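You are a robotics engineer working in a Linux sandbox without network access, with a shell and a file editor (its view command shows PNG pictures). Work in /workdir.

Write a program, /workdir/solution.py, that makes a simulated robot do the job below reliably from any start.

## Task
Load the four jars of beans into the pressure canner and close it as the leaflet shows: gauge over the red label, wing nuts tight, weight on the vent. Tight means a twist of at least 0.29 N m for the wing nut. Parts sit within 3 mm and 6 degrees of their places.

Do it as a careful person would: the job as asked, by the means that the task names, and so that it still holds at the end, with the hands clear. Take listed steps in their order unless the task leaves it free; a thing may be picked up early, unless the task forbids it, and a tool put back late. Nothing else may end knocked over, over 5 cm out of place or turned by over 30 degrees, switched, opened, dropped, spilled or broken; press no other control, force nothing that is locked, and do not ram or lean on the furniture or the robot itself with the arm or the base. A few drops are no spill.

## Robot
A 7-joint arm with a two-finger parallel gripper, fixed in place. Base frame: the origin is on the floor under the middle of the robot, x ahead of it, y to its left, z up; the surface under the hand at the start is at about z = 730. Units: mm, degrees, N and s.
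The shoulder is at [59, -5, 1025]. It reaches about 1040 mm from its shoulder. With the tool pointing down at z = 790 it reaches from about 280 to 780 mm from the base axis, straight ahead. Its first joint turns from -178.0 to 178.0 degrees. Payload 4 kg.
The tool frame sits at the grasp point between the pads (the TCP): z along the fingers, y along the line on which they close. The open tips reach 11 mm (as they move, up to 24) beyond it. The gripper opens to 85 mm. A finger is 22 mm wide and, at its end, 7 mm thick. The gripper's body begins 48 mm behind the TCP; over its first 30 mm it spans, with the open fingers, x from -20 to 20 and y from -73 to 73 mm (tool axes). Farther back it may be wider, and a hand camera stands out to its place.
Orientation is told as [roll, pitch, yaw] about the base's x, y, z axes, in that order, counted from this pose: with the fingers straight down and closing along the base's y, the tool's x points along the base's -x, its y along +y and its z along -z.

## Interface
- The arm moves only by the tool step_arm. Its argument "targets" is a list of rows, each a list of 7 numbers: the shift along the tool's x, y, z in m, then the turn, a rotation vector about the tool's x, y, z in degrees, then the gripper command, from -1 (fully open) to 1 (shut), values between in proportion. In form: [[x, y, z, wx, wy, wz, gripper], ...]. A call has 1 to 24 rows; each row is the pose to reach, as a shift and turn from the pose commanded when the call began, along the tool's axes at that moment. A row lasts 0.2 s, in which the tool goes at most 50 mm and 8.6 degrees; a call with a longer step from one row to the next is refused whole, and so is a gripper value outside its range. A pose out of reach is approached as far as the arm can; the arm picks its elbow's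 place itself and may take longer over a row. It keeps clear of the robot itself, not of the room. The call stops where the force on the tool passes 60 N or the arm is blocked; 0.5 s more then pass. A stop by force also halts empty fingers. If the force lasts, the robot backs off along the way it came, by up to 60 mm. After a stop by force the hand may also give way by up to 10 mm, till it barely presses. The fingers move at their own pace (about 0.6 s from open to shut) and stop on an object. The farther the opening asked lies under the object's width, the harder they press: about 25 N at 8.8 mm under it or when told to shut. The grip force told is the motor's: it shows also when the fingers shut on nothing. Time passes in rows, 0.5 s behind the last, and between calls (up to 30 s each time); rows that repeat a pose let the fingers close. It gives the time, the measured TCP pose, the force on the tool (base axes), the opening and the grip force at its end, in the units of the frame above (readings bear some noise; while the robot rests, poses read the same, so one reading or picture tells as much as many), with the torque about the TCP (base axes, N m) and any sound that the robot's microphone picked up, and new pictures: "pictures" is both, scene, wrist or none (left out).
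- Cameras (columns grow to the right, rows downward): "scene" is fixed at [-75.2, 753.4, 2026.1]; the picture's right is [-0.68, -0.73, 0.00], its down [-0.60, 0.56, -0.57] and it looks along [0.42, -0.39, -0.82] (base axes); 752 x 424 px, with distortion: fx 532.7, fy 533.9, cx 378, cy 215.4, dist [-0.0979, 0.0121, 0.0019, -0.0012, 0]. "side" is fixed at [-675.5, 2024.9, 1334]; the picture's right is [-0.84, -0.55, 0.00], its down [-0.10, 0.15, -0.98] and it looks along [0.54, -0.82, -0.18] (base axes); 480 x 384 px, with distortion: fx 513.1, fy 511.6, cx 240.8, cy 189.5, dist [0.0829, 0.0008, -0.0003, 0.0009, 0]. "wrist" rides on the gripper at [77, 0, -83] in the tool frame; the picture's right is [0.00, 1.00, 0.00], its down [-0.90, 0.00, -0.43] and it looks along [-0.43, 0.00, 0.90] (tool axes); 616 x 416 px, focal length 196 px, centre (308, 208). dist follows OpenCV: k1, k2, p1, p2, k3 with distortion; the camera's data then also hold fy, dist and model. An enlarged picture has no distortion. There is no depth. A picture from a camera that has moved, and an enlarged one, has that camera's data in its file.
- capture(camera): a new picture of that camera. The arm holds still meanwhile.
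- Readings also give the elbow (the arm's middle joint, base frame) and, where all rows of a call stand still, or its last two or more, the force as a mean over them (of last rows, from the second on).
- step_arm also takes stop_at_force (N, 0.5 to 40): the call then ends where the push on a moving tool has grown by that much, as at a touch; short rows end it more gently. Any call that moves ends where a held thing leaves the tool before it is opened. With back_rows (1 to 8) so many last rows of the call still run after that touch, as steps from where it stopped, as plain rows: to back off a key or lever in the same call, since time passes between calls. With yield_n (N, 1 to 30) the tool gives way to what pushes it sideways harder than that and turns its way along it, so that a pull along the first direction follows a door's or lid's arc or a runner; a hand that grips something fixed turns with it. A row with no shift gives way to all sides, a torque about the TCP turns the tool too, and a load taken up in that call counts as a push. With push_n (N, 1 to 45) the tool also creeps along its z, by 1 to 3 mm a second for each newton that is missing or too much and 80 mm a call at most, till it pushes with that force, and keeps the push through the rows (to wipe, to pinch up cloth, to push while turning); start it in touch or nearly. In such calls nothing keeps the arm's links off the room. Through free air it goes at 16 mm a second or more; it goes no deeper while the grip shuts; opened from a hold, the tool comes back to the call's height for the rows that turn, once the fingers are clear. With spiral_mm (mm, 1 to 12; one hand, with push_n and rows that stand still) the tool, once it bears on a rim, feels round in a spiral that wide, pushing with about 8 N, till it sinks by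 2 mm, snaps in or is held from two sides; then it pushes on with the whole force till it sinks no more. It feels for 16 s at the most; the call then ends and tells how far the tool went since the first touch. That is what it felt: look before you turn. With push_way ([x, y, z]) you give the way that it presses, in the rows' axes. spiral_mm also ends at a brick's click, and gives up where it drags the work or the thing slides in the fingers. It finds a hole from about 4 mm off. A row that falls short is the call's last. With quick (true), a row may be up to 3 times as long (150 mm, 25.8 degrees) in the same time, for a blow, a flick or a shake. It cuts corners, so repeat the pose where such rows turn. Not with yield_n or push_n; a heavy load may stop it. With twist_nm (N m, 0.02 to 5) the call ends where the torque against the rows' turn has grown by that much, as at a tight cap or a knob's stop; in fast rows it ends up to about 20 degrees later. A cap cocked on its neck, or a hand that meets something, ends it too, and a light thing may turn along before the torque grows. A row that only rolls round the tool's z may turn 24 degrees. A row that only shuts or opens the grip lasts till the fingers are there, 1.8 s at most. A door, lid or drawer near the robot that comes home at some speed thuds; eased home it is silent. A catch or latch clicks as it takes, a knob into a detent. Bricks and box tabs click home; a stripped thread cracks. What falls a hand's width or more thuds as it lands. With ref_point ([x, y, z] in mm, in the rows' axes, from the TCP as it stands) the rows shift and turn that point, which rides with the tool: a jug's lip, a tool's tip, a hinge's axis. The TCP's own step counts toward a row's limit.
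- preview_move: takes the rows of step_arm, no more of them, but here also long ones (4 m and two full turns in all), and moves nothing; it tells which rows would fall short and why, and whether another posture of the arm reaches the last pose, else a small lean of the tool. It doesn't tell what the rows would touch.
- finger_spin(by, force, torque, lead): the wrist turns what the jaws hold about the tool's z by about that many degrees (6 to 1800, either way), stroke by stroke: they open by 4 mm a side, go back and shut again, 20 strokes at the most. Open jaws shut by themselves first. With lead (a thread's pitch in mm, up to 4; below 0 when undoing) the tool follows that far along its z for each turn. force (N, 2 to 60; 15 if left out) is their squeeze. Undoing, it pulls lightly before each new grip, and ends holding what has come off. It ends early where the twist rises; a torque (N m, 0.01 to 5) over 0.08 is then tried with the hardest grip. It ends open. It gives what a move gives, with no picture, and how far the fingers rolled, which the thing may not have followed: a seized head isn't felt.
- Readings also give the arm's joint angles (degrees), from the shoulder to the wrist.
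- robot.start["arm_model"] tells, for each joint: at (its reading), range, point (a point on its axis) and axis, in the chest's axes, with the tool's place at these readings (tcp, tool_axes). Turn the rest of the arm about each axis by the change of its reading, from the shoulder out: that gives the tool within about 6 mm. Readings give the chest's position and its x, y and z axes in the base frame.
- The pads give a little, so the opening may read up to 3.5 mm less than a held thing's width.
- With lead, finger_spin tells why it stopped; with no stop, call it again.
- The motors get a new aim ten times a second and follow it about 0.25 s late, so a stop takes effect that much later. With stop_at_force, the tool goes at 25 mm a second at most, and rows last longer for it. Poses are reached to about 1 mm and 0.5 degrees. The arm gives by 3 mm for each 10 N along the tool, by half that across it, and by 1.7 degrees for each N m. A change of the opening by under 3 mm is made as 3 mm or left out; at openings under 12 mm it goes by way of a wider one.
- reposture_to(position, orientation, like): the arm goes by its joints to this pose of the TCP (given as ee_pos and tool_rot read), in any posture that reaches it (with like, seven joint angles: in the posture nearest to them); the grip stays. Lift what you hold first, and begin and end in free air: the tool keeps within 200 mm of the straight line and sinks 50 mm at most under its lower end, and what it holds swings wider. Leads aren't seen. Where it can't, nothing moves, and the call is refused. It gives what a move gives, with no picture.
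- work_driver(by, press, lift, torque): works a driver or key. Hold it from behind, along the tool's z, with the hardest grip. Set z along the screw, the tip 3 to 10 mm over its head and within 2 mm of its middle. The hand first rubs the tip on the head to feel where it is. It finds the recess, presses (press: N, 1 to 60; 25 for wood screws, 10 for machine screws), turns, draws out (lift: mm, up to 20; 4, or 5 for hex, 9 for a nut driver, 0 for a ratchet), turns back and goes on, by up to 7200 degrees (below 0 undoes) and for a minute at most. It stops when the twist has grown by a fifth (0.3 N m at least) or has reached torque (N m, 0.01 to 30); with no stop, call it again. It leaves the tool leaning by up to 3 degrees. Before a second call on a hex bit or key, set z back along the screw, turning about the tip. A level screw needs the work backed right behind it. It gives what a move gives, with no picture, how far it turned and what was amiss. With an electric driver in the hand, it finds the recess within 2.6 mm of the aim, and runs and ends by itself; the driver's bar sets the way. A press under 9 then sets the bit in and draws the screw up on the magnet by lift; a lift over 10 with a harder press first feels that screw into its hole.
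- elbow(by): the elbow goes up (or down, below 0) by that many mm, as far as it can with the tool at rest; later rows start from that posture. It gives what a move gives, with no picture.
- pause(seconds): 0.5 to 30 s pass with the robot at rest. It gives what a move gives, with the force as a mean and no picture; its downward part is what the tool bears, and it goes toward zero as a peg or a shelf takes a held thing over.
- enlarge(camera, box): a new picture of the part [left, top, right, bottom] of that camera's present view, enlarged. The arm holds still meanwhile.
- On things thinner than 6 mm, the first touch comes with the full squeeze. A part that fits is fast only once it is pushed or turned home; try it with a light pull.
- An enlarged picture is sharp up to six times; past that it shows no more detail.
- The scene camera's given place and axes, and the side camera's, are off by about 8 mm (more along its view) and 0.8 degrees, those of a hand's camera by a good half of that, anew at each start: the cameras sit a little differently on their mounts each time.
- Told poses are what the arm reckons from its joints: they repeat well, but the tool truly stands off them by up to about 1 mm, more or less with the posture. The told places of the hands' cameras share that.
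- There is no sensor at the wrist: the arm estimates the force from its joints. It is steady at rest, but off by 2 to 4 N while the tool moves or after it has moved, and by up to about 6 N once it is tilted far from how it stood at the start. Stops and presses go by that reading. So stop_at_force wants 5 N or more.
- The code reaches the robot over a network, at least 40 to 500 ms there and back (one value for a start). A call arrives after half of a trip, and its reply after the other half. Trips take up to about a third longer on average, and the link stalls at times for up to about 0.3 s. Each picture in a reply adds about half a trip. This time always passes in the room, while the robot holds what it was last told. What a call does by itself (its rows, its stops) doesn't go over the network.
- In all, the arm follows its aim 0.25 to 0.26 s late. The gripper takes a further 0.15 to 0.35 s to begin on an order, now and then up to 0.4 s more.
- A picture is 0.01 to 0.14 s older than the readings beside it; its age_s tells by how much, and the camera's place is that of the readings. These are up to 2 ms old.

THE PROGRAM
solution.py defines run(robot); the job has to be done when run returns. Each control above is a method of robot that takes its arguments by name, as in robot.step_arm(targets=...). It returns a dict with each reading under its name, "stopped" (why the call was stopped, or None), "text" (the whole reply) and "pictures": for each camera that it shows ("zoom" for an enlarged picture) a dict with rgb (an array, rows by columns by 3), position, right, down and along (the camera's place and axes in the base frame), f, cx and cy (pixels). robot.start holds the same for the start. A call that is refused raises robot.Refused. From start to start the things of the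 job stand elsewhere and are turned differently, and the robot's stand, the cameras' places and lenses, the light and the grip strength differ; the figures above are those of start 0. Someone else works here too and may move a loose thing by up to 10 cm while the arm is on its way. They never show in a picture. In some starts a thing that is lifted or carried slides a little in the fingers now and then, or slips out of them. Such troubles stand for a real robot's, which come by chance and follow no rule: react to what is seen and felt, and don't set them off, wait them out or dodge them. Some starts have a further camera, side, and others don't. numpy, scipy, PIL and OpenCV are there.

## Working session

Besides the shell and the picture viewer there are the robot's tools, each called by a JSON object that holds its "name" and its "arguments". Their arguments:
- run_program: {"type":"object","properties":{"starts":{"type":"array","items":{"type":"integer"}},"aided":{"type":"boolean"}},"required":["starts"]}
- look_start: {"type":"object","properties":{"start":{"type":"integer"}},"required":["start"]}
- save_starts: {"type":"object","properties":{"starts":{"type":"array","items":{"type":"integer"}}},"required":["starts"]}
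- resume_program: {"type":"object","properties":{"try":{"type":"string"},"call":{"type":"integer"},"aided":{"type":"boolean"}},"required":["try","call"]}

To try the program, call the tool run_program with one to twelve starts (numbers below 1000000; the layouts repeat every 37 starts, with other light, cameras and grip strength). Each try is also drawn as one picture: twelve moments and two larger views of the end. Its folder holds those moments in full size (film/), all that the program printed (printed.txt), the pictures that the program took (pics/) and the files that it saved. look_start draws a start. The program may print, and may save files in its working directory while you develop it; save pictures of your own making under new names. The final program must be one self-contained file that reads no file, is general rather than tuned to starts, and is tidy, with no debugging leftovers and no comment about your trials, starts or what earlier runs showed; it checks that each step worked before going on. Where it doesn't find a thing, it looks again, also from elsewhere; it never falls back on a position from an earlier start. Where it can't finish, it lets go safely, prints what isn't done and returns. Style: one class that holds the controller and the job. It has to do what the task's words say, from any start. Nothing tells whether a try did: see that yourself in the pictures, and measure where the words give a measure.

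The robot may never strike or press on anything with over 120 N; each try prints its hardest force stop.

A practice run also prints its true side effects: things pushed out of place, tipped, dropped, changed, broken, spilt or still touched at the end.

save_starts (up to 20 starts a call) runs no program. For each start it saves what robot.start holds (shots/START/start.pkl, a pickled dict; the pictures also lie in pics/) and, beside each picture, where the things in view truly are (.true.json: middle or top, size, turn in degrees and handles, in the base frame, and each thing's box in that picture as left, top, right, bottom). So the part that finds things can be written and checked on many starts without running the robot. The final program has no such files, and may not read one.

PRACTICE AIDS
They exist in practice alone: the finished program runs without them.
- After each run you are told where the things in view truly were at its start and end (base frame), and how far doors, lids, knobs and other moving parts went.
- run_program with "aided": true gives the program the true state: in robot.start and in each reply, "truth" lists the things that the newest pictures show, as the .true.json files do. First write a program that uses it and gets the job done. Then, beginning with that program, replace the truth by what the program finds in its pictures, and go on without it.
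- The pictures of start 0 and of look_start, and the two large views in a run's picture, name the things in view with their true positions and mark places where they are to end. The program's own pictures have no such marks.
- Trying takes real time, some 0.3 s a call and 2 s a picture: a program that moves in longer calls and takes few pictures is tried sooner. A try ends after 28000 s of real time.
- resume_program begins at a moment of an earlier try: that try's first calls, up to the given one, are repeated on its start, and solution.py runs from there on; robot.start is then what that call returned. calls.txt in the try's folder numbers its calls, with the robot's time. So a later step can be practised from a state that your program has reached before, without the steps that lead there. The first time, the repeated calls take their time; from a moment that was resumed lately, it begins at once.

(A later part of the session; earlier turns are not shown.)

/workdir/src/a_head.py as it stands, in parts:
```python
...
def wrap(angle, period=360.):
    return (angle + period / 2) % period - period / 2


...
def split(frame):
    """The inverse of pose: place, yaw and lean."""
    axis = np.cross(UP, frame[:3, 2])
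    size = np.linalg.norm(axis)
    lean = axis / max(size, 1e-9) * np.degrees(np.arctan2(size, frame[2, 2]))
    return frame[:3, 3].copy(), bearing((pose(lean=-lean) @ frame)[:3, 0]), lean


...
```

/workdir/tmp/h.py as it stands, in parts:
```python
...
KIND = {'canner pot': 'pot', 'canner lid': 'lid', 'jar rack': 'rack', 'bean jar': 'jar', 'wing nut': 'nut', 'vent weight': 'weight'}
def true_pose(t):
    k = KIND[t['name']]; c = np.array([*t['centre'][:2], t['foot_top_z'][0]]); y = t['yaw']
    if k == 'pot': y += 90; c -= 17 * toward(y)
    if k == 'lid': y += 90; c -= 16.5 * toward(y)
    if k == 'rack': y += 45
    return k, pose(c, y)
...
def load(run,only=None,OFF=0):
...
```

```bash
cd /workdir && cat src/e_job.py
```

```text
    # ------------------------------------------------------- finding things

    def loose(self, kind):
        return [thing for thing in self.things if thing.kind == kind and not thing.seated]

    def seated(self, kind):
        return [thing for thing in self.things if thing.kind == kind and thing.seated]

    def missing(self, kind):
        return MODELS[kind].count - sum(thing.kind == kind for thing in self.things)

    def close_up(self, kind, frame, margin=0.):
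        return self.snap(apply(frame, MODELS[kind].middle * UP), MODELS[kind].extent + margin)

    def confirm(self, kind, frame, span=12., depth=0.):
        """The pose at which an enlarged picture shows a thing near this pose, or None."""
        view = self.close_up(kind, frame, span / 2)
        found = self.sightings(kind, view, frame, span, 2, depth)
        return found[0][1] if found and found[0][0] > SURE else None

    def outlooks(self, around=None):
        """Hand poses from which to search the table: first around a place, then all over."""
        if around is not None:
            for side in (0, 100, -100):
                yield self.viewpoint(np.r_[around[:2, 3], self.table], 450, side, 10)
        for radius, azimuths in ((520, (40, 10, 70, -20, 100, -50)), (380, (-35, -5, 25, 55, 85)),
                                 (680, (85, 55, 25, -5, -35))):
            for azimuth in azimuths:
                point = np.r_[self.shoulder[:2], self.table] + radius * toward(azimuth)
                yield self.viewpoint(point, 470, 0, 0)

    def find_pot(self):
        """Find the pot, and from pictures all around it the camera's true seat on the hand."""
        for index, hand in enumerate(self.outlooks()):
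            (self.travel if index else self.straighten)(hand)
            view = self.snap()
            found = self.sightings("pot", view, pose([*view.camera[:2, 3], self.table]), 480, 1, 14)
            if found and found[0][0] > SURE and self.calibrate(pose([*found[0][1][:2, 3], self.table])):
                return
        raise RuntimeError("the pot was not found")

    def calibrate(self, pot):
        views, places = [], []
        for side, slant, distance in ((-140, 35, 330), (-60, 15, 310), (0, 25, 290), (60, 35, 310), (140, 20, 330)):
            self.travel(self.viewpoint(apply(pot, MODELS["pot"].middle * UP), distance, side, slant, 10))
            view = self.close_up("pot", pot, 10)
            for support, place in self.sightings("pot", view, pot, 50, 1, 21)[:1]:
                if support > SURE:
                    views.append(view)
                    places.append(place[:3, 3] - self.table * UP)
        if len(views) < 4:
            return False
        terms = np.vstack([np.hstack([-view.camera[:3, :3], np.eye(3)[:, :2]]) for view in views])
        answer = np.linalg.lstsq(terms, np.concatenate(places), rcond=None)[0]
        self.mount_error = pose(answer[:3]) @ self.mount_error
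        pot = self.best_turn("pot", views[0], pose([*answer[3:], self.table]))
        rim = apply(pot, MODELS["pot"].face)
        self.white = np.median(np.vstack([self.tints(view, rim) for view in views]), 0)

        def evidence(turn):
            label = apply(turn, LABEL)
            facing = [view for view in views if (view.camera[:3, 3] - label[0]) @ turn[:3, 0] < -20]
            red = max([self.share(view, label, (.6, -.3), (2.5, .4)) for view in facing], default=0)
            return red + sum(self.support("pot", view, turn) for view in views)

        pot = max((pot @ pose(yaw=yaw) for yaw in STUDS), key=evidence)
        pot = self.fit("pot", views, pot, (30, 30, .5, 0, 0, 10), mount_slack=(5, 5, 5, .5, .5, .5))
        if min(self.support("pot", view, pot) for view in views) < SURE:
            self.mount_error, self.white = EYE, np.zeros(2)
            return False
        self.table = pot[2, 3]
        fan = np.vstack([radius * toward(np.arange(-90., 91, 6)) for radius in (150, 180, 210)])
        self.wood = np.median(np.vstack([
            self.tints(view, apply(pose(pot[:3, 3], bearing(view.camera[:3, 3] - pot[:3, 3])), fan))
            for view in views]), 0)
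        self.things.append(SimpleNamespace(kind="pot", frame=pot, seated=True))
        return True

    def scan(self, span=480.):
        """Bring the list of loose things up to date with what the camera shows from here."""
        view = self.snap()
        under = pose([*view.camera[:2, 3], self.table])
        for kind in PARTS:
            shape = MODELS[kind]
            if len(self.seated(kind)) == shape.count:
                continue
            seen = [frame for support, frame in self.sightings(kind, view, under, span, 2 * shape.count + 2)
                    if support > .3 and self.looks_right(kind, view, frame)]
            unseen = [thing for thing in self.loose(kind) if all(apart(thing.frame, frame) > 6 for frame in seen)]
            for frame in seen:
                if any(apart(thing.frame, frame) <= 6 for thing in self.loose(kind)):
                    continue
                frame = self.confirm(kind, frame)
                if frame is None or apart(frame, self.seated("pot")[0].frame) < 120:
                    continue
                near = [thing for thing in self.loose(kind) if apart(thing.frame, frame) < shape.circles[0][0] * 1.8]
                if not near and not self.missing(kind):
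                    near = [thing for thing in unseen if apart(thing.frame, frame) < 130]
                if near:
                    min(near, key=lambda thing: apart(thing.frame, frame)).frame = frame
                elif self.missing(kind):
                    self.things.append(SimpleNamespace(kind=kind, frame=frame, seated=False))

    def survey(self, kinds, around=None):
        """Search the table until all things of these kinds are known."""
        for hand in self.outlooks(around):
            if not any(map(self.missing, kinds)):
                return
            self.travel(hand)
            self.scan()
        lacking = [kind for kind in kinds if self.missing(kind)]
        if lacking:
            raise RuntimeError("not found: " + ", ".join(lacking))

    def forget(self, thing):
        self.things = [other for other in self.things if other is not thing]

    def canner(self):
        """The part of the canner by which its place is told: the lid once that is on, else the pot."""
        return (self.seated("lid") + self.seated("pot"))[0]

    def watch_canner(self):
        """Make sure of the canner's place; tell whether it could be seen from here."""
        base = self.canner()
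        view = self.close_up(base.kind, base.frame)
        frame = self.fit(base.kind, [view], base.frame, (1, 1, 0, 0, 0, .4), spread=2.5)
        if self.support(base.kind, view, frame) < SURE:
            return False
        self.shift_canner(frame)
        return True

    def shift_canner(self, frame):
        shift = frame @ np.linalg.inv(self.canner().frame)
        for thing in self.things:
            if thing.seated:
                thing.frame = shift @ thing.frame

    def find_canner(self):
        """Look for the canner from beside it, where a held thing does not hide it."""
        base = self.canner()
        radius = np.hypot(*(base.frame[:2, 3] - self.shoulder[:2]))
        aside = np.degrees(np.arccos(np.clip((radius ** 2 + 470 ** 2 - 350 ** 2) / (2 * radius * 470), -1, 1)))
        aside *= 1 if self.azimuth(self.hand) > self.azimuth(base.frame) else -1
        for turn in (aside, -aside, .7 * aside, -.7 * aside):
            point = np.r_[self.shoulder[:2], self.table + 390] + 470 * toward(self.azimuth(base.frame) + turn)
            self.travel(pose(point, bearing(base.frame[:3, 3] - point) + 80 * np.sign(turn)))
            for support, frame in self.sightings(base.kind, self.snap(), base.frame, 200, 2)[:1]:
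                frame = self.confirm(base.kind, frame) if support > .35 else None
                if frame is not None:
                    yaw = wrap(gap(base.frame, frame)[1][2], 120)
                    print("canner", gap(base.frame, frame)[0], round(yaw, 1))
                    if apart(base.frame, frame) > 5 or abs(yaw) > 2.5:
                        self.shift_canner(pose(frame[:3, 3], split(base.frame)[1] + yaw))
                    return
        raise RuntimeError("the canner is no longer to be seen")

    # ----------------------------------------------------- taking and placing

    def strain(self, hand, opening, rise, mine):
        """How ill a hand pose suits the arm and the things around, also on the way up from it."""
        reach, bend, twist = self.posture(np.array([hand, raised(hand, rise)]))
        side = wrap(split(hand)[1] - self.azimuth(hand))
        points = apply(hand, np.vstack(hand_blocks(opening)))
        room = min([12., *(
            clearance(MODELS[thing.kind].solids, apply(np.linalg.inv(thing.frame), points), True).min()
            for thing in self.things
            if thing is not mine and apart(thing.frame, hand) < MODELS[thing.kind].extent + 170)])
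        return (3 * max(0, reach[0] - 720) + .3 * max(0, reach[1] - 715) + .3 * max(0, 290 - reach[0])
                + .5 * max(0, 18 - bend.min()) + 3 * max(0, max(abs(side), *abs(twist)) - 140)
                + max(0, abs(wrap(twist - side)).max() - 35) + abs(side) / 60
                + .25 * (12 - room) ** 2 + 20 * max(0, 2 - room))

    def plan(self, kind, seat):
        """The loose thing of a kind that is easiest to take and to seat, the grasp and its width."""
        shape = MODELS[kind]
        rolls = sorted(range(-18, 19, 3), key=abs) if kind == "lid" else (0,)
        least, best = np.inf, None

        @functools.cache
        def seating(yaw, pitch, width):
            return self.best_seat(seat, kind, self.grasp_at(shape, yaw, pitch), width)[0]

        for pitch, roll, hold, thing in itertools.product(
                sorted(range(-28, 29, 4), key=abs), rolls, shape.holds, self.loose(kind)):
            cost = (pitch / 8) ** 2 + abs(roll) * 1.5 + hold.cost
            if cost < least:
                cost += seating(hold.yaw % shape.seat_turns, pitch, hold.width)
            if cost < least:
                grasp = self.grasp_at(shape, hold.yaw, pitch, roll)
                cost += self.strain(thing.frame @ grasp, hold.width + GAPE, 20, thing)
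            if cost < least:
                least, best = cost, (thing, grasp, hold.width)
        self.cost = least
        return best

    def best_seat(self, seat, kind, grasp, width):
        """Of the turns at which a thing fits its seat, the cost of the easiest and that turned seat."""
        seats = [seat @ pose(yaw=turn) for turn in range(0, 360, MODELS[kind].seat_turns)]
        costs = [self.strain(self.canner().frame @ turned @ grasp, width + 8, 40, self.held) for turned in seats]
        return min(costs), seats[np.argmin(costs)]

    @staticmethod
    def grasp_at(shape, yaw, pitch, roll=0):
        return pose(shape.grip[0] * UP, yaw) @ pose(lean=(roll, pitch, 0)) @ pose(shape.grip[1] * UP)

    def descend(self, goal, force=7., stride=8.):
        """Go down to a hand pose, stopping at a touch; a stop counts once it comes twice in one place."""
        for _ in range(4):
            height = self.hand[2, 3]
            if self.move(goal, stride, stop_at_force=force):
                return True
            self.check_hold()
            if height - self.hand[2, 3] < 1:
                break
        return False

    def check_hold(self):
        if self.held and self.reading["width"] < self.held.width - 8:
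            raise RuntimeError("the " + self.held.kind + " slipped out of the fingers")

    def take(self, thing, grasp, width):
        """Take a thing up; tell whether it is in the hand."""
        self.set_opening(width + GAPE)
        height = max(55., self.table + 160 - (thing.frame @ grasp)[2, 3])
        self.travel(raised(thing.frame @ grasp, height))
        before = [other.frame for other in self.things]
        self.scan(220.)
        frame = self.confirm(thing.kind, thing.frame)
        if frame is None:
            self.forget(thing)
            return False
        thing.frame = frame
        if len(before) != len(self.things) or not all(
                alike(old, other.frame, 8, 15) for old, other in zip(before, self.things)):
            return False
        self.move(raised(frame @ grasp, height))
        if self.descend(frame @ grasp) and self.grip(thing, width):
            return True
        self.set_opening(width + GAPE)
        self.move(raised(self.hand, height), 15)
        return False

    def grip(self, thing, width):
        """Shut the fingers on a thing, measure how it sits between them and lift it a little."""
        if abs(self.set_opening(0) - width) > 4:
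            print("width", self.reading["width"])
            return False
        view = self.close_up(thing.kind, thing.frame)
        frame = self.fit(thing.kind, [view], thing.frame, spread=3.)
        print("grip", thing.kind, round(self.support(thing.kind, view, frame), 2), *gap(thing.frame, frame), self.versus(thing.kind, frame))
        if self.support(thing.kind, view, frame) < SURE:
            frame = thing.frame
        thing.frame, thing.width = frame, self.reading["width"]
        self.held, self.grasp = thing, np.linalg.inv(frame) @ view.hand
        self.square_up()
        self.move(raised(self.hand, 40), 6)
        self.check_hold()
        return True

    def square_up(self):
        """Allow for the pads bringing the held thing upright between them."""
        frame = np.linalg.inv(self.grasp)
        middle = apply(frame, MODELS[self.held.kind].grip[0] * UP)
        roll = np.degrees(np.arctan2(frame[1, 2], frame[2, 2]))
        self.grasp = np.linalg.inv(pose(middle, lean=(roll, 0, 0)) @ pose(-middle) @ frame)

    def watch_held(self):
        """Measure anew how the held thing sits in the hand, if the picture shows that it has slid."""
        self.check_hold()
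        kind, shape = self.held.kind, MODELS[self.held.kind]
        view = self.close_up(kind, self.held.frame)
        before, pads = view.hand @ np.linalg.inv(self.grasp), view.hand @ pose(-shape.grip[1] * UP)
        after = self.fit(kind, [view], before, (3, 1, 3, 1.5, 4, 4 * bool(shape.turns)), pads)
        points = self.facing(kind, view, before)[:, :3]
        shifts = self.project(view, apply(after, points)) - self.project(view, apply(before, points))
        slide = np.sqrt((shifts ** 2).sum(1).mean()) / self.scale(view, kind, before)
        support = self.support(kind, view, after)
        print("held", kind, round(support, 2), "slide", round(slide, 2), *gap(pads, after @ np.linalg.inv(before) @ pads), self.versus(kind, after if support > SURE and slide > .35 else before))
        if support > SURE and slide > .35:
            self.held.frame, self.grasp = after, np.linalg.inv(after) @ view.hand

    def hover(self, kind, seat):
        """How far over its seat a thing is held while the canner is looked at."""
        return max(MODELS[kind].guide + 23, self.table + 180 - (self.canner().frame @ seat)[2, 3])

    def aim(self, kind, seat, grasp):
        """Bring the hand over a seat, and measure the canner's place from there."""
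        for _ in range(3):
            self.travel(raised(self.canner().frame @ seat @ grasp, self.hover(kind, seat)))
            self.check_hold()
            if self.watch_canner():
                return
            print("canner not seen")
            self.find_canner()
        raise RuntimeError("the canner could not be measured")

    def aim_at_post(self, seat):
        """The seat, corrected by a look at its stud or vent while the held thing is drawn back from it."""
        shape = MODELS[self.held.kind]

        def stand_back(height):
            hand = raised(self.canner().frame @ seat @ self.grasp, height)
            return pose(-35 * toward(split(hand)[1])) @ hand

        def post():
            return self.canner().frame @ pose(seat[:3, 3] * [1, 1, 0])

        for _ in range(3):
            self.travel(stand_back(70))
            self.watch_held()
            if shape.post == "stud":
                ear = self.confirm("ear", post())
                if ear is not None:
                    print("ear", gap(post(), ear)[0])
                    self.shift_canner(pose(ear[:3, 3] - post()[:3, 3]) @ self.canner().frame)
                    break
            elif self.watch_canner():
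                break
            print("post not seen")
            self.find_canner()
        else:
            raise RuntimeError("the " + shape.post + " was not to be seen")
        self.move(stand_back(shape.guide + 12), 15)
        view = self.close_up(shape.post, post())
        frame = self.fit("ear", [view], post(), (2, 2, 0, 0, 0, 0), spread=2.) if shape.post == "stud" else post()
        print("ear2", gap(post(), frame)[0])
        frame = self.fit(shape.post, [view], frame, (.6, .6, 0, 0, 0, 0), spread=1.)
        print("post", round(self.support(shape.post, view, frame), 2), gap(post(), frame)[0])
        return pose(gap(post(), frame)[0]) @ seat

    def seat_held(self, seat):
        """Lower the held thing onto its seat, a pose relative to the canner; tell whether it sits."""
        thing, shape = self.held, MODELS[self.held.kind]
        self.watch_held()
        seat = target = self.best_seat(seat, thing.kind, self.grasp, thing.width)[1]

        def over(height):
            return pose(offset * toward(split(self.hand)[1] + way) + height * UP) @ self.canner().frame @ target @ self.grasp

        entry = shape.guide + 8
        for attempt, (offset, way) in enumerate(SEARCH):
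            if attempt % 5 == 0 and shape.post:
                target = self.aim_at_post(seat)
            elif attempt % 5 == 0:
                if shape.wide:
                    self.find_canner()
                    self.travel(over(self.hover(thing.kind, seat)))
                else:
                    self.aim(thing.kind, seat, self.grasp)
                self.watch_held()
                self.move(over(self.hover(thing.kind, seat)), 10)
                self.descend(over(entry))
            self.move(over(entry), 8)
            self.watch_held()
            self.move(over(entry - 4), 2)
            self.descend(over(-3), stride=2.5 if shape.guide < 40 else 8.)
            self.watch_held()
            left = gap(self.canner().frame @ target, thing.frame)
            print("seat", thing.kind, attempt, *left, self.reading["ft_force"])
            if left[0][2] < 1.8:
                return self.canner().frame @ target
            self.move(raised(self.hand, entry - left[0][2]), 4)
        return None

    def let_go(self):
        thing, self.held = self.held, None
        self.set_opening(self.reading["width"] + (7 if thing.kind == "jar" else 12))
        return thing

    def bring(self, kind, seat):
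        """Bring a thing of this kind to its seat and leave it there."""
        for attempt in range(8):
            if not self.loose(kind):
                self.survey([kind])
            thing, grasp, width = self.plan(kind, seat)
            if MODELS[kind].wide and not attempt:
                self.aim(kind, self.best_seat(seat, kind, grasp, width)[1], grasp)
            print("plan", kind, round(self.cost, 1), split(grasp)[1:], thing.frame[:3, 3])
            if self.take(thing, grasp, width):
                break
        else:
            raise RuntimeError("a " + kind + " could not be taken")
        wanted = self.seat_held(seat)
        if wanted is None:
            raise RuntimeError("the " + kind + " would not go onto its seat")
        self.let_go()
        yaw = split(thing.frame)[1]
        if MODELS[kind].seat_turns > 15:
            yaw -= wrap(yaw - split(wanted)[1], MODELS[kind].seat_turns)
        thing.frame = pose(wanted[:3, 3], yaw)
        self.move(raised(self.hand, 60), 12)
        frame = self.confirm(kind, thing.frame)
        print("placed", kind, None if frame is None else (*gap(thing.frame, frame), self.versus(kind, frame)))
        if frame is not None:
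            thing.frame = frame
        thing.seated = True
        return thing

    # ------------------------------------------------------------ wing nuts

    def twist_felt(self):
        """The torque with which the work resists a tightening turn of the hand."""
        return float(np.array(self.reading["ft_torque"]) @ self.hand[:3, 2])

    def roll(self, angle, step=7.5, **guard):
        """Turn the hand about its own axis; below zero tightens."""
        count = int(np.ceil(abs(angle) / step))
        return self.follow([self.hand @ pose(yaw=angle * (index + 1) / count) for index in range(count)], **guard)

    def tighten(self, nut):
        """Run a wing nut down and tighten it, with the half open fingers astride its wings as a fork."""
        self.set_opening(FORK_OPENING)
        length = finger_tip(FORK_OPENING)
        lid = self.canner()
        idle = []
        for stroke in range(20):
            azimuth = self.azimuth(nut.frame)
            tips = apply(nut.frame, FORK_HEIGHT * UP)
            lean = split(self.within_reach(pose(tips + (length + 30) * UP, azimuth), tips + 26 * UP))[2]
            side = wrap(split(nut.frame)[1] - azimuth - 50, 180) + 50

            def fork(side, height=0.):
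                return pose(tips + height * UP, azimuth + side, lean) @ pose(length * UP)

            (self.move if stroke else self.travel)(fork(side, 24))
            idle.append(self.twist_felt())
            view = self.close_up("nut", nut.frame)
            frame = self.fit("nut", [view], self.best_turn("nut", view, nut.frame), (.3, .3, .3, 0, 0, 15), spread=3.)
            print("stroke", stroke, round(self.support("nut", view, frame), 2), *gap(nut.frame, frame), round(gap(lid.frame, frame)[0][2], 1), np.linalg.norm(lean).round(1), self.versus("nut", frame))
            if self.support("nut", view, frame) > SURE:
                nut.frame = frame
                tips = apply(frame, FORK_HEIGHT * UP)
                side += wrap(split(frame)[1] - azimuth - side, 180)
                self.move(fork(side, 20))
            if not self.descend(fork(side), stride=4.):
                print("fork stopped", gap(fork(side), self.hand))
            idle.append(self.twist_felt())
            while True:
                left = FORK_END - side - wrap(split(self.hand)[1] - azimuth - side + 120) + 120
                if left > -1 or self.roll(left, twist_nm=.45):
                    break
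                felt = []
                while len(felt) < 6 or max(felt[-2:]) > .25 and len(felt) < 20:
                    self.roll(-2.5)
                    felt.append(self.twist_felt() - np.median(idle))
                    if felt[-1] > .7 or sum(twist > .55 for twist in felt) > 1:
                        print("tight", np.array(felt).round(2), np.median(idle), self.reading["ft_force"])
                        self.roll(15)
                        self.move(raised(self.hand, 40), 8)
                        return
                print("false stop", np.array(felt).round(2))
            nut.frame = pose(nut.frame[:3, 3] - (side - FORK_END - FORK_LAG) / 360 * 1.25 * UP, azimuth + FORK_END + FORK_LAG)
            nut.frame[2, 3] = max(nut.frame[2, 3], lid.frame[2, 3] + 15)
            self.move(fork(FORK_END + 20, 24), 8)
        raise RuntimeError("a wing nut did not come tight")

    # -------------------------------------------------------------- the job

    def work(self):
        self.find_pot()
        self.survey(PARTS)
        rack = self.bring("rack", pose(6 * UP, 45.))
        rings = [np.linalg.inv(self.canner().frame) @ rack.frame @ pose(60 * toward(at) + 8 * UP, at)
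                 for at in (0., 90., 180., 270.)]
        for seat in sorted(rings, key=lambda seat: -apart(self.canner().frame @ seat, pose(self.shoulder))):
            self.bring("jar", seat)
        self.bring("lid", pose(138 * UP))
        for at in STUDS:
            self.tighten(self.bring("nut", pose(STUD_CIRCLE * toward(at) + 23 * UP)))
        self.bring("weight", pose([VENT, 0, 35]))
```

```bash
cd /workdir && cat src/dev_run.py rep.py mkres.py sub.py && cat tmp/e7.py && cat tmp/h.py; ls runs | tail -30
```

```text
import json, traceback
np.set_printoptions(precision=1, suppress=True, linewidth=200)
KIND = {'canner pot': 'pot', 'canner lid': 'lid', 'jar rack': 'rack', 'bean jar': 'jar', 'wing nut': 'nut', 'vent weight': 'weight'}
MID = dict(pot=(17, 83.5), lid=(16.5, 38), rack=(0, 62), jar=(0, 52), nut=(0, 12), weight=(0, 20))
class Spy:
    def __init__(self, robot): self._r = robot; self.truth = []; self.n = 0; self.pics = 0
    def __getattr__(self, name):
        a = getattr(self._r, name)
        if name in ('start', 'Refused'): return a
        def f(*p, **k):
            self.n += 1
            r = a(*p, **k)
            if name in ('capture', 'enlarge'): self.pics += 1; self.truth = [t for t in r.get('truth', []) if t['name'] in KIND]
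            return r
        return f
class Dev(Canner):
    log = []
    def versus(self, kind, frame):
        p = apply(frame, [MID[kind][0], 0, MID[kind][1]])
        T = [t for t in self.robot.truth if KIND[t['name']] == kind]
        if not T: return ''
        t = min(T, key=lambda t: np.linalg.norm(t['centre'] - p))
        return 'true%s tilt %s/%.0f' % (t['centre'] - p, t['tilt'], np.linalg.norm(split(frame)[2]))
    def make_view(self, picture, opening):
        import sys
        f = sys._getframe(); names = []
        while f and len(names) < 7:
            names.append(f.f_code.co_name); f = f.f_back
        self.log.append(dict(tag=' '.join(n for n in names if n not in ('make_view', 'snap', 'work', 'run', '<module>')), opening=opening, truth=self.robot.truth, clock=self.reading['clock'], call=self.robot.n, pic=self.robot.pics,
                             mount_error=self.mount_error.tolist(), white=self.white.tolist(), wood=self.wood.tolist(), table=self.table, mount=self.mount.tolist(), offsets=np.array(self.offsets[-9:]).tolist(),
                             things=[dict(kind=t.kind, frame=t.frame.tolist(), seated=t.seated, held=t is self.held) for t in self.things]))
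        return super().make_view(picture, opening)
    def let_go(self):
        t = self.held
        self.robot.capture(camera='wrist'); a = self.versus(t.kind, t.frame)
        super().let_go()
        self.robot.capture(camera='wrist'); print('release', a, self.versus(t.kind, t.frame))
        return t
    def note(self, reply):
        ok = super().note(reply)
        if reply['stopped'] and 'force on the tool changed' not in reply['stopped'] and 'torque grew' not in reply['stopped']: print('  STOP', reply['clock'], reply['stopped'])
        for l in reply['text'].split('\n'):
            if 'sound' in l or 'heard' in l: print('  SOUND', reply['clock'], l)
        return ok
def run(robot):
    import builtins
    lines = []
    globals()['print'] = lambda *a: lines.append('%4d %s' % (c.robot.n, ' '.join(map(str, a))))
    c = Dev.__new__(Dev); c.log = []; c.__init__(Spy(robot))
    try: c.work(); end = 'DONE'
    except RuntimeError as e: end = 'FAILED %s' % e
    except Exception: end = traceback.format_exc()
    if c.log: c.log[-1]['total'] = c.robot.pics
    json.dump(c.log, open('log.json', 'w'))
    open('dev.txt', 'w').write('\n'.join(lines + [end, '']))
    builtins.print(end, c.reading['clock'])
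"summary of dev runs: rep.py RUN"
import sys,glob,re
for d in sorted(glob.glob('/workdir/runs/%s_*'%sys.argv[1]),key=lambda d:int(d.split('start')[1])):
    try: L=open(d+'/dev.txt').read().split('\n')
    except: print(d,'no dev'); continue
    print('==',d.split('/')[-1],L[-2][:150],'| strokes',sum(' stroke ' in l for l in L),'| seats',''.join(l.split()[3] for l in L if l[5:10]=='seat '))
    for l in L[:-2]:
        w=l.split()
        if len(w)<2: continue
        odd=w[1] in ('width','fork','false','SOUND','Traceback') or 'not seen' in l or (w[1]=='STOP' and 'held thing left' not in l) or (w[1]=='held' and (float(w[3])<.5 or float(w[5])>1.2)) or (w[1]=='grip' and float(w[3])<.5) or (w[1]=='stroke' and float(w[3])<.55) or (w[1]=='placed' and 'None' in l) or w[1].isupper() and w[1]!='STOP'
        if odd: print(l[:170])
"usage: mkres.py run call body.py -> solution.py that resumes with the state logged at/before that call"
import sys, json, glob, subprocess, pickle
run, call, body = sys.argv[1], int(sys.argv[2]), sys.argv[3]
d = sorted(glob.glob('/workdir/runs/%s*' % run), key=len)[0]
log = json.load(open(d + '/log.json'))
l = dict([l for l in log if l['call'] <= call][-1]); l['truth'] = []
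w = json.load(open(d + '/pics/000_wrist.json'))
s = pickle.load(open('/workdir/shots/0/start.pkl', 'rb'))
dev = open('/workdir/src/dev_run.py').read()
dev = dev.replace("c = Dev.__new__(Dev); c.log = []; c.__init__(Spy(robot))", "c = resumed(robot)").replace("c.work()", "experiment(c)")
dev += '''
STATE = json.loads(%r)
def resumed(robot):
    c = Dev.__new__(Dev); c.log = []; c.robot = Spy(robot); c.reading = {}; c.held = None; c.grasp = EYE; c.offsets = STATE.get("offsets", [[.65,.6,-.7]])
    c.note(robot.start); S = STATE
    robot.start.setdefault('pictures', {})
    robot.start['pictures']['wrist'] = dict(rgb=np.zeros((416, 616, 3)), f=%r, cx=%r, cy=%r)
    c.shoulder = np.array([60., 0, 1025]); c.table = S['table']
    for k in ('mount', 'mount_error', 'white', 'wood'): setattr(c, k, np.array(S[k]))
    if 'offsets' not in S:
        m = c.mount.copy(); c.mount[:3,3] = CAMERA_PLACE
    c.things = [SimpleNamespace(kind=t['kind'], frame=np.array(t['frame']), seated=t['seated'], seeming=EYE, width=c.reading['width']) for t in S['things']]
    c.opening = c.reading['width']
    for t, a in zip(c.things, S['things']):
        if a['held']: c.held = t; c.grasp = np.linalg.inv(t.frame) @ c.hand; c.opening = 0
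    return c
''' % (json.dumps(l), w['f'], w['cx'], w['cy'])
open('/workdir/src/dev_tmp.py', 'w').write(dev + open(body).read())
subprocess.run(['sh', '/workdir/mk.sh', 'dev_tmp'])
def sub(f, a, b, n=1):
    f='/workdir/'+f
    s=open(f).read(); assert s.count(a)>=1, (f,a); open(f,'w').write(s.replace(a,b) if n==0 else s.replace(a,b,n))
def between(f, a, b, new):
    f='/workdir/'+f
    s=open(f).read(); i=s.index(a); j=s.index(b,i+1) if b else len(s); open(f,'w').write(s[:i]+new+s[j:])
def experiment(c):
    c.set_opening(40); c.move(raised(c.hand, 60)); rng = np.random.default_rng(0); out = []
    for r in (780, 560):
        c.travel(c.within_reach(pose(c.shoulder + r * toward(20.) - 70 * UP, 40.), c.shoulder + r * toward(20.) - 70 * UP))
        c.note(c.robot.step_arm(targets=[[0,0,.001,0,0,0,0]], pictures='none'))
        cmd = c.hand.copy(); h0 = cmd.copy()
        for i in range(60):
            goal = pose(rng.uniform(-1, 1, 3) * (12 if i < 20 else 3 if i < 40 else 0) + (0 if i < 40 else (i % 2) * 6 * UP)) @ h0
            sh = gap(cmd, goal)[0]
            rows = [[*map(float, sh * k / 1000 * [1, -1, -1]), 0, 0, 0, 0] for k in (.3, .7, 1)]
            c.note(c.robot.step_arm(targets=rows, pictures='none'))
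            out.append([r, *(goal - cmd)[:3, 3], *(c.hand - goal)[:3, 3], *gap(goal, c.hand)[1]]); cmd = goal
    np.save('e.npy', out)
"offline harness"
import sys, json, glob, pickle, os, numpy as np, cv2
sys.path.insert(0,'/workdir')
from mont import mont
SRC=''.join(open('/workdir/src/'+f).read() for f in ('a_head.py','b_models.py','b2_things.py','c_arm.py','d_sight.py','e_job.py') if os.path.exists('/workdir/src/'+f))
exec(SRC)
np.set_printoptions(precision=2, suppress=True, linewidth=200)
KIND = {'canner pot': 'pot', 'canner lid': 'lid', 'jar rack': 'rack', 'bean jar': 'jar', 'wing nut': 'nut', 'vent weight': 'weight'}
def true_pose(t):
    k = KIND[t['name']]; c = np.array([*t['centre'][:2], t['foot_top_z'][0]]); y = t['yaw']
    if k == 'pot': y += 90; c -= 17 * toward(y)
    if k == 'lid': y += 90; c -= 16.5 * toward(y)
    if k == 'rack': y += 45
    return k, pose(c, y)
def pic(f):
    d=json.load(open(f.replace('.png','.json'))); d['rgb']=cv2.imread(f)[...,::-1].copy(); return d
class Rob: pass
def load(run,only=None,OFF=0):
    s=int(run.rstrip('/').split('start')[-1]); r=Rob()
    r.start=pickle.load(open(f'/workdir/shots/{s%37}/start.pkl','rb'))
    c=Canner(r); log=json.load(open(run+'/log.json')); c.mount=np.array(log[0].get('mount',c.mount))
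    files=[f for f in sorted(glob.glob(run+'/pics/*.png'),key=lambda f:int(os.path.basename(f).split('_')[0])) if not os.path.basename(f).startswith('000')]
    V=[];T=[]
    if 'pic' in log[0]: files=[files[len(files)-log[-1]['total']+l['pic']-1] for l in log]
    elif 'call' in log[0]:
        calls=[l.split() for l in open(run+'/calls.txt') if l[0].isdigit()]
        P=[int(w[0]) for w in calls if w[-1] in ('capture','enlarge')]
        off=OFF
        P=P[len(P)-len(files):]
        byn=dict(zip(P,files)); files=[byn[l['call']+off] for l in log]
    for f,l in zip(files,log):
        if only and not only(l): continue
        v=c.make_view(pic(f),l['opening']); v.tag=l['tag']; v.file=f; v.truth=[true_pose(t) for t in l['truth'] if t['name'] in KIND]; v.log=l; V.append(v)
        for k,P in v.truth:
            if not any(k==kk and apart(P,Q)<3 for kk,Q in T): T.append((k,P))
    return c,V,T
RUNS=sorted(glob.glob('/workdir/runs/01[45]_start*'))
def draw(c,v,pts,im=None,col=(0,255,0),k=2):
    im=cv2.resize(v.rgb[...,::-1],None,fx=k,fy=k,interpolation=cv2.INTER_CUBIC) if im is None else im
    for u in (c.project(v,pts)+.5)*k-.5:
        if abs(u).max()<5000: cv2.circle(im,tuple(int(round(a)) for a in u),1,col,-1)
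    return im
def ortho(c,v,frame,z,half,res):
    t=np.arange(-half,half,res)+res/2; X,Y=np.meshgrid(t,-t)
    uv=c.project(v,apply(frame,np.stack([X,Y,z+0*X],-1))).astype(np.float32)
    return cv2.remap(v.rgb[...,::-1],uv[...,0],uv[...,1],cv2.INTER_CUBIC)
def at(c,v):
    l=v.log; c.mount_error=np.array(l['mount_error']); c.white=np.array(l['white']); c.wood=np.array(l['wood']); c.table=l['table']
    c.things=[SimpleNamespace(kind=t['kind'],frame=np.array(t['frame']),seated=t['seated']) for t in l['things']]
    c.held=next((a for a,t in zip(c.things,l['things']) if t['held']),None)
def overlay(c,v,k=1.5):
    at(c,v); im=cv2.resize(v.rgb[...,::-1],None,fx=k,fy=k,interpolation=cv2.INTER_CUBIC)
    for t in c.things: draw(c,v,apply(t.frame,c.visible(t.kind,v,t.frame)[:,:3]),im,k=k,col=(0,255,0) if t is not c.held else (255,0,255))
    return im
def lastrun(s,n=None): return sorted(glob.glob('/workdir/runs/%s_start%d'%('*' if n is None else '%03d'%n,s)))[-1]
015_start8
015_start9
016_start0
017_start0
018_start0
019_start0
020_start0
021_start0
022_start0
023_start0
024_start0
025_start0
026_start0
026_start3
026_start5
027_start1
027_start10
027_start11
027_start2
027_start3
027_start4
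027_start6
027_start7
027_start8
027_start9
028_start6
029_start1
030_start1
031_start1
032_start1
```

View /workdir/start0/pics/000_scene.png

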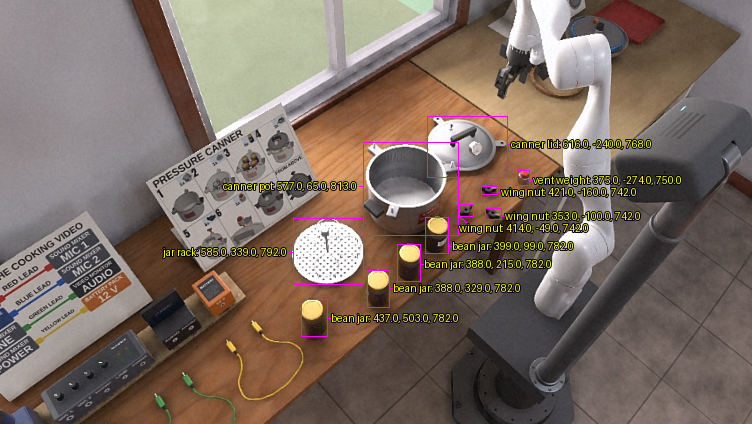

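```bash
cd /workdir && cat tmp/t5.py; cat > tmp/l1.py <<'EOF'
exec(open('/workdir/tmp/h.py').read())
for s in range(20):
    T=json.load(open(f'/workdir/shots/{s}/pics/000_scene.true.json')) if os.path.exists(f'/workdir/shots/{s}/pics/000_scene.true.json') else None
    if T is None: print(os.listdir(f'/workdir/shots/{s}/pics')); break
    T=T if isinstance(T,list) else T.get('things',T)
    out={}
    for t in T:
        if t['name'] in KIND:
            k,P=true_pose(t); d=P[:2,3]-[60,0]
            out.setdefault(k,[]).append('%3.0f@%4.0f'%(np.hypot(*d),np.degrees(np.arctan2(d[1],d[0])))+('/%4.0f'%wrap(split(P)[1]-np.degrees(np.arctan2(d[1],d[0]))) if k in('lid','pot') else ''))
    print(s,' '.join(k+' '+','.join(out.get(k,[])) for k in ('pot','lid','rack','jar','nut','weight')), set(t['name'] for t in T if t['name'] not in KIND))
EOF
python3 tmp/l1.py
```

```text
from h import *
import time
L=json.load(open('layouts.json'))
c,V,T=load(RUNS[0])
for s in L:
    c.things=[SimpleNamespace(kind=k,frame=pose([x,y,730],w),seated=k=='pot') for k,x,y,w in L[s]]
    out=[]; t=time.time()
    def do(kind,seat):
        S=c.canner().frame@seat
        th,G,w=c.plan(kind,seat); cost=c.cost
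        l=(pose(yaw=-split(G)[1])@G); l=split(l)[2]
        out.append('%s %.0f(%.0f%s)'%(kind[0]+('%.0f'%wrap(split(G)[1],180) if kind=='nut' else ''),cost,l[1],',r%.0f'%l[0] if abs(l[0])>1 else ''))
        th.frame=S; th.seated=True
    do('rack',pose(6*UP,45.))
    R=[pose(60*toward(a)+13*UP,a) for a in (45.,135.,225.,315.)]
    for r in sorted(R,key=lambda r:-apart(c.canner().frame@r,pose(c.shoulder))): do('jar',r)
    do('lid',pose(138*UP))
    for a in STUDS: do('nut',pose(133*toward(a)+23*UP))
    do('weight',pose([VENT,0,35]))
    print(s,*out,'%.0fs'%(time.time()-t))
0 pot 504@   7/  -7 lid 589@ -24/  13 rack 625@  33 jar 629@  53,353@  16,465@  45,392@  33 nut 357@  -8,310@ -19,395@ -24 weight 417@ -41 set()
1 pot 679@  50/  -5 lid 747@  27/  17 rack 800@  73 jar 621@  82,565@  71,502@  45,504@  58 nut 494@  32,575@  30,598@  22 weight 613@  12 set()
2 pot 596@  35/   7 lid 844@  15/-136 rack 666@  62 jar 539@  86,425@  31,413@  63,393@  51 nut 581@  12,593@  -2,542@   2 weight 686@  -0 set()
3 pot 535@  42/   8 lid 688@  13/ -14 rack 607@  68 jar 602@  87,470@  90,395@  75,371@  59 nut 367@  47,376@  19,485@   4 weight 556@  -7 set()
4 pot 566@  52/  -7 lid 769@  25/ -36 rack 711@  77 jar 660@  96,571@  87,518@  79,434@  64 nut 380@  49,513@  34,440@  30 weight 540@  23 set()
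5 pot 635@  47/  -6 lid 736@  23/ -63 rack 739@  75 jar 639@  92,559@  81,519@  70,476@  61 nut 523@  22,458@  49,489@  13 weight 633@   2 set()
6 pot 591@  41/   7 lid 859@  17/  85 rack 616@  67 jar 678@  82,477@  75,406@  34,431@  64 nut 429@  19,657@   7,588@  20 weight 605@  -9 set()
7 pot 701@  52/ 168 lid 730@  26/  22 rack 821@  75 jar 696@  90,625@  83,546@  75,505@  64 nut 496@  37,485@  47,530@  28 weight 555@  17 set()
8 pot 593@  41/ 101 lid 759@  18/  40 rack 674@  68 jar 539@  88,493@  80,451@  69,372@  47 nut 409@  35,535@  18,488@  10 weight 689@   1 set()
9 pot 586@  53/  -6 lid 695@  22/  71 rack 759@  80 jar 671@  94,583@  88,525@  79,427@  70 nut 416@  59,421@  45,510@   1 weight 582@   2 set()
10 pot 674@  42/   1 lid 769@  18/  15 rack 754@  63 jar 636@  82,570@  75,523@  64,499@  46 nut 503@  25,520@  37,570@  16 weight 675@   3 set()
11 pot 556@   4/  -0 lid 724@ -25/ -10 rack 702@  29 jar 606@  51,489@  38,412@  25,342@  -6 nut 362@   7,473@ -19,604@ -49 weight 560@ -44 set()
12 pot 568@   8/ -12 lid 703@ -20/-153 rack 671@  31 jar 643@  52,598@  45,498@  38,430@  28 nut 362@   6,401@  17,505@ -31 weight 475@ -15 set()
13 pot 619@  44/  -0 lid 734@  20/-161 rack 721@  70 jar 706@  85,553@  81,518@  72,453@  52 nut 454@  41,483@  27,529@  13 weight 477@  18 set()
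14 pot 510@   8/ -11 lid 603@ -23/  15 rack 698@  31 jar 589@  56,542@  45,471@  40,331@  28 nut 378@  19,356@ -30,441@ -46 weight 503@ -43 set()
15 pot 598@  52/  -6 lid 699@  26/  11 rack 750@  75 jar 652@  97,587@  88,504@  83,424@  66 nut 436@  44,474@  28,470@  19 weight 616@   7 set()
16 pot 581@  51/   1 lid 666@  21/ -42 rack 716@  76 jar 669@  96,598@  90,512@  81,410@  64 nut 493@  11,425@  17,387@  48 weight 525@  -2 set()
17 pot 579@  47/  -7 lid 701@  19/ 116 rack 695@  71 jar 726@  88,551@  87,476@  78,422@  66 nut 379@  38,442@  18,565@   7 weight 548@  -2 set()
18 pot 627@  49/  -4 lid 753@  16/-157 rack 760@  73 jar 628@  89,544@  81,515@  71,425@  49 nut 498@  25,543@  29,473@  34 weight 629@  33 set()
19 pot 685@  43/   5 lid 795@  20/ -87 rack 760@  66 jar 649@  82,573@  74,559@  65,469@  57 nut 501@  35,623@   6,682@  -0 weight 574@  15 set()
```

```bash
cd /workdir && for s in 2 6 8; do echo == $s; grep -n -A12 "plan lid" runs/027_start$s/dev.txt | cut -c1-170 | head -30; done; cat runs/028_start6/dev.txt | head -40; cat tmp/e4.py
```

```text
== 2
51: 257 plan lid 28.1 (np.float64(90.0), array([28.,  9., -0.])) [875.1 217.6 730.1]
52- 272 grip lid 0.83 [-0.5 -0.6  0. ] [0.  0.  1.4] true[ 0.1 -3.3 -0.1] tilt 0/0
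53- 273   STOP 422.4 stopped in row 11: the arm was blocked; the commanded pose is now the measured one
54- 274 held lid 0.48 slide 2.31 [-0.8 -1.4 -0.7] [-0.2 -0.5  0.3] true[-1.2 -3.  -0.7] tilt 5/7
55- 275   STOP 424.4 stopped in row 7: the arm was blocked; the commanded pose is now the measured one
56-FAILED the arm was stopped on its way: stopped in row 7: the arm was blocked; the commanded pose is now the measured one
== 6
48: 243 plan lid 13.7 (np.float64(-90.00000000000001), array([-28.,   0.,   0.])) [884.  243.7 730.2]
49- 256 grip lid 0.77 [-0.2  0.6  0. ] [ 0.  0. -0.] true[ 1.5  1.7 -0.2] tilt 0/0
50- 257   STOP 453.2 stopped in row 11: the arm was blocked; the commanded pose is now the measured one
51- 258 held lid 0.77 slide 4.92 [-0.8 -0.2 -1.2] [ 0.3 -2.5  0. ] true[1.3 2.7 0.7] tilt 0/0
52- 259   STOP 455.6 stopped in row 7: the arm was blocked; the commanded pose is now the measured one
53-FAILED the arm was stopped on its way: stopped in row 7: the arm was blocked; the commanded pose is now the measured one
== 8
47: 222 plan lid 4.7 (np.float64(-90.00000000000001), array([-12.,   0.,   0.])) [777.2 233.  729.9]
48- 234 width 0.0
49: 236 plan lid 5.0 (np.float64(-90.00000000000001), array([-16.,   0.,   0.])) [781.3 234.5 729.9]
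50: 244 plan lid 31.3 (np.float64(-90.00000000000001), array([-28., -12.,   0.])) [861.6 271.  729.9]
51- 256 grip lid 0.81 [-0.8  0.6  0. ] [0.  0.  2.3] true[0.5 0.5 0.1] tilt 0/0
52- 258 held lid 0.37 slide 1.9 [-0.3 -0.2 -1.4] [-0.7  0.3  0.7] true[ 1.9 -0.6 -0.7] tilt 9/10
53- 259   STOP 367.2 stopped in row 6: the arm was blocked; the commanded pose is now the measured one
54-FAILED the arm was stopped on its way: stopped in row 6: the arm was blocked; the commanded pose is now the measured one
   0 start 1 [880.7 243.1 793.3] [715.3  50.1  -6.8] [15.8, 74.7, -7.1, 28.5, 11.4, 49.4, -8.9] [452.1, 106.0, 1137.0] [0.7, -0.9, 3.7] [0.06, 0.51, 0.34] None
   1 up 5 True [879.8 242.6 793.3] [714.8  50.   -6.7] [15.8, 74.6, -7.1, 28.6, 11.3, 49.5, -8.8] [450.9, 104.9, 1138.0] [0.9, -1.0, -2.8] [0.16, 0.13, 0.29] None
   2 up 10 True [878.6 242.2 793.6] [716.4  51.4  -6.6] [15.8, 74.7, -7.2, 27.9, 11.2, 50.6, -8.7] [451.8, 105.0, 1136.0] [1.4, -0.5, -3.0] [-0.17, 0.26, 0.1] None
   3   STOP 454.0 stopped in row 6: the arm was blocked; the commanded pose is now the measured one
   3 up 20 False [877.2 242.3 793.7] [717.1  52.2  -6.6] [15.9, 75.0, -7.1, 27.1, 10.9, 51.5, -8.4] [452.0, 105.9, 1135.1] [1.6, -0.7, 0.9] [-0.08, 0.04, 0.33] stopped in row 6: the arm was blocked; the commanded pose is now the measured one
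   4   STOP 457.4 stopped in row 11: the arm was blocked; the commanded pose is now the measured one
   4 up 40 False [871.6 240.2 793.9] [717.6  53.9  -6.2] [15.8, 74.8, -7.0, 26.8, 10.5, 53.2, -8.1] [452.1, 106.0, 1135.8] [1.1, -2.0, -1.7] [0.14, -0.01, 0.45] stopped in row 11: the arm was blocked; the commanded pose is now the measured one
   5 in 20 True [857.2 236.2 793.7] [696.3  45.3  -7.1] [15.6, 70.0, -6.4, 38.7, 11.3, 45.1, -9.9] [442.1, 101.0, 1169.9] [3.3, -1.6, -2.1] [0.07, 0.62, 0.35] None
   6   STOP 460.7 stopped in row 4: the arm was blocked; the commanded pose is now the measured one
   6 in 40 False [840.2 230.2 793.7] [676.8  40.   -7.6] [15.3, 66.4, -5.9, 47.2, 11.5, 39.9, -11.0] [433.2, 96.1, 1194.0] [4.0, -2.0, 0.5] [0.46, 0.67, 0.33] stopped in row 4: the arm was blocked; the commanded pose is now the measured one
   7 in 60 True [822.  225.9 810. ] [656.   36.1  -8.1] [15.2, 61.8, -5.6, 54.9, 11.7, 36.1, -12.0] [419.1, 92.1, 1224.0] [1.7, -1.5, -5.7] [0.01, 0.2, 0.31] None
   8 in 80 True [804.5 220.2 805.6] [637.8  32.4  -8.8] [15.1, 59.5, -5.1, 61.1, 11.9, 32.3, -12.8] [411.0, 88.9, 1238.9] [2.3, -3.1, -4.3] [0.42, 0.58, 0.46] None
   9 in 100 True [784.9 214.2 809.3] [615.8  28.5  -9.9] [15.5, 56.4, -4.2, 67.7, 12.3, 28.4, -13.9] [399.0, 87.9, 1257.8] [4.9, -1.8, -3.8] [0.16, 0.64, 0.51] None
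  10 in 130 True [756.  205.5 809.2] [587.6  24.5 -10.2] [15.4, 53.0, -3.8, 75.3, 12.4, 24.5, -14.7] [385.0, 84.0, 1277.9] [3.3, -1.4, -6.2] [0.1, 0.33, 0.3] None
DONE
def experiment(c):
    lid = c.loose('lid')[0]; c.held = lid; c.grasp = np.linalg.inv(lid.frame) @ c.hand; c.opening = 0; lid.width = 19.6
    def rep(tag, ok): print(tag, ok, c.hand[:3,3], np.array(c.posture(c.hand)), c.reading['joint angles'], c.reading['elbow'], c.reading['ft_force'], c.reading['ft_torque'], c.reading['stopped'])
    rep('start', 1)
    h0 = c.hand
    for dz in (5, 10, 20, 40):
        rep('up %d' % dz, c.move(raised(h0, dz), 6))
    inward = -toward(c.azimuth(h0))
    for d in (20, 40, 60, 80, 100, 130):
        rep('in %d' % d, c.move(pose(d * inward) @ raised(h0, 15), 10))
```

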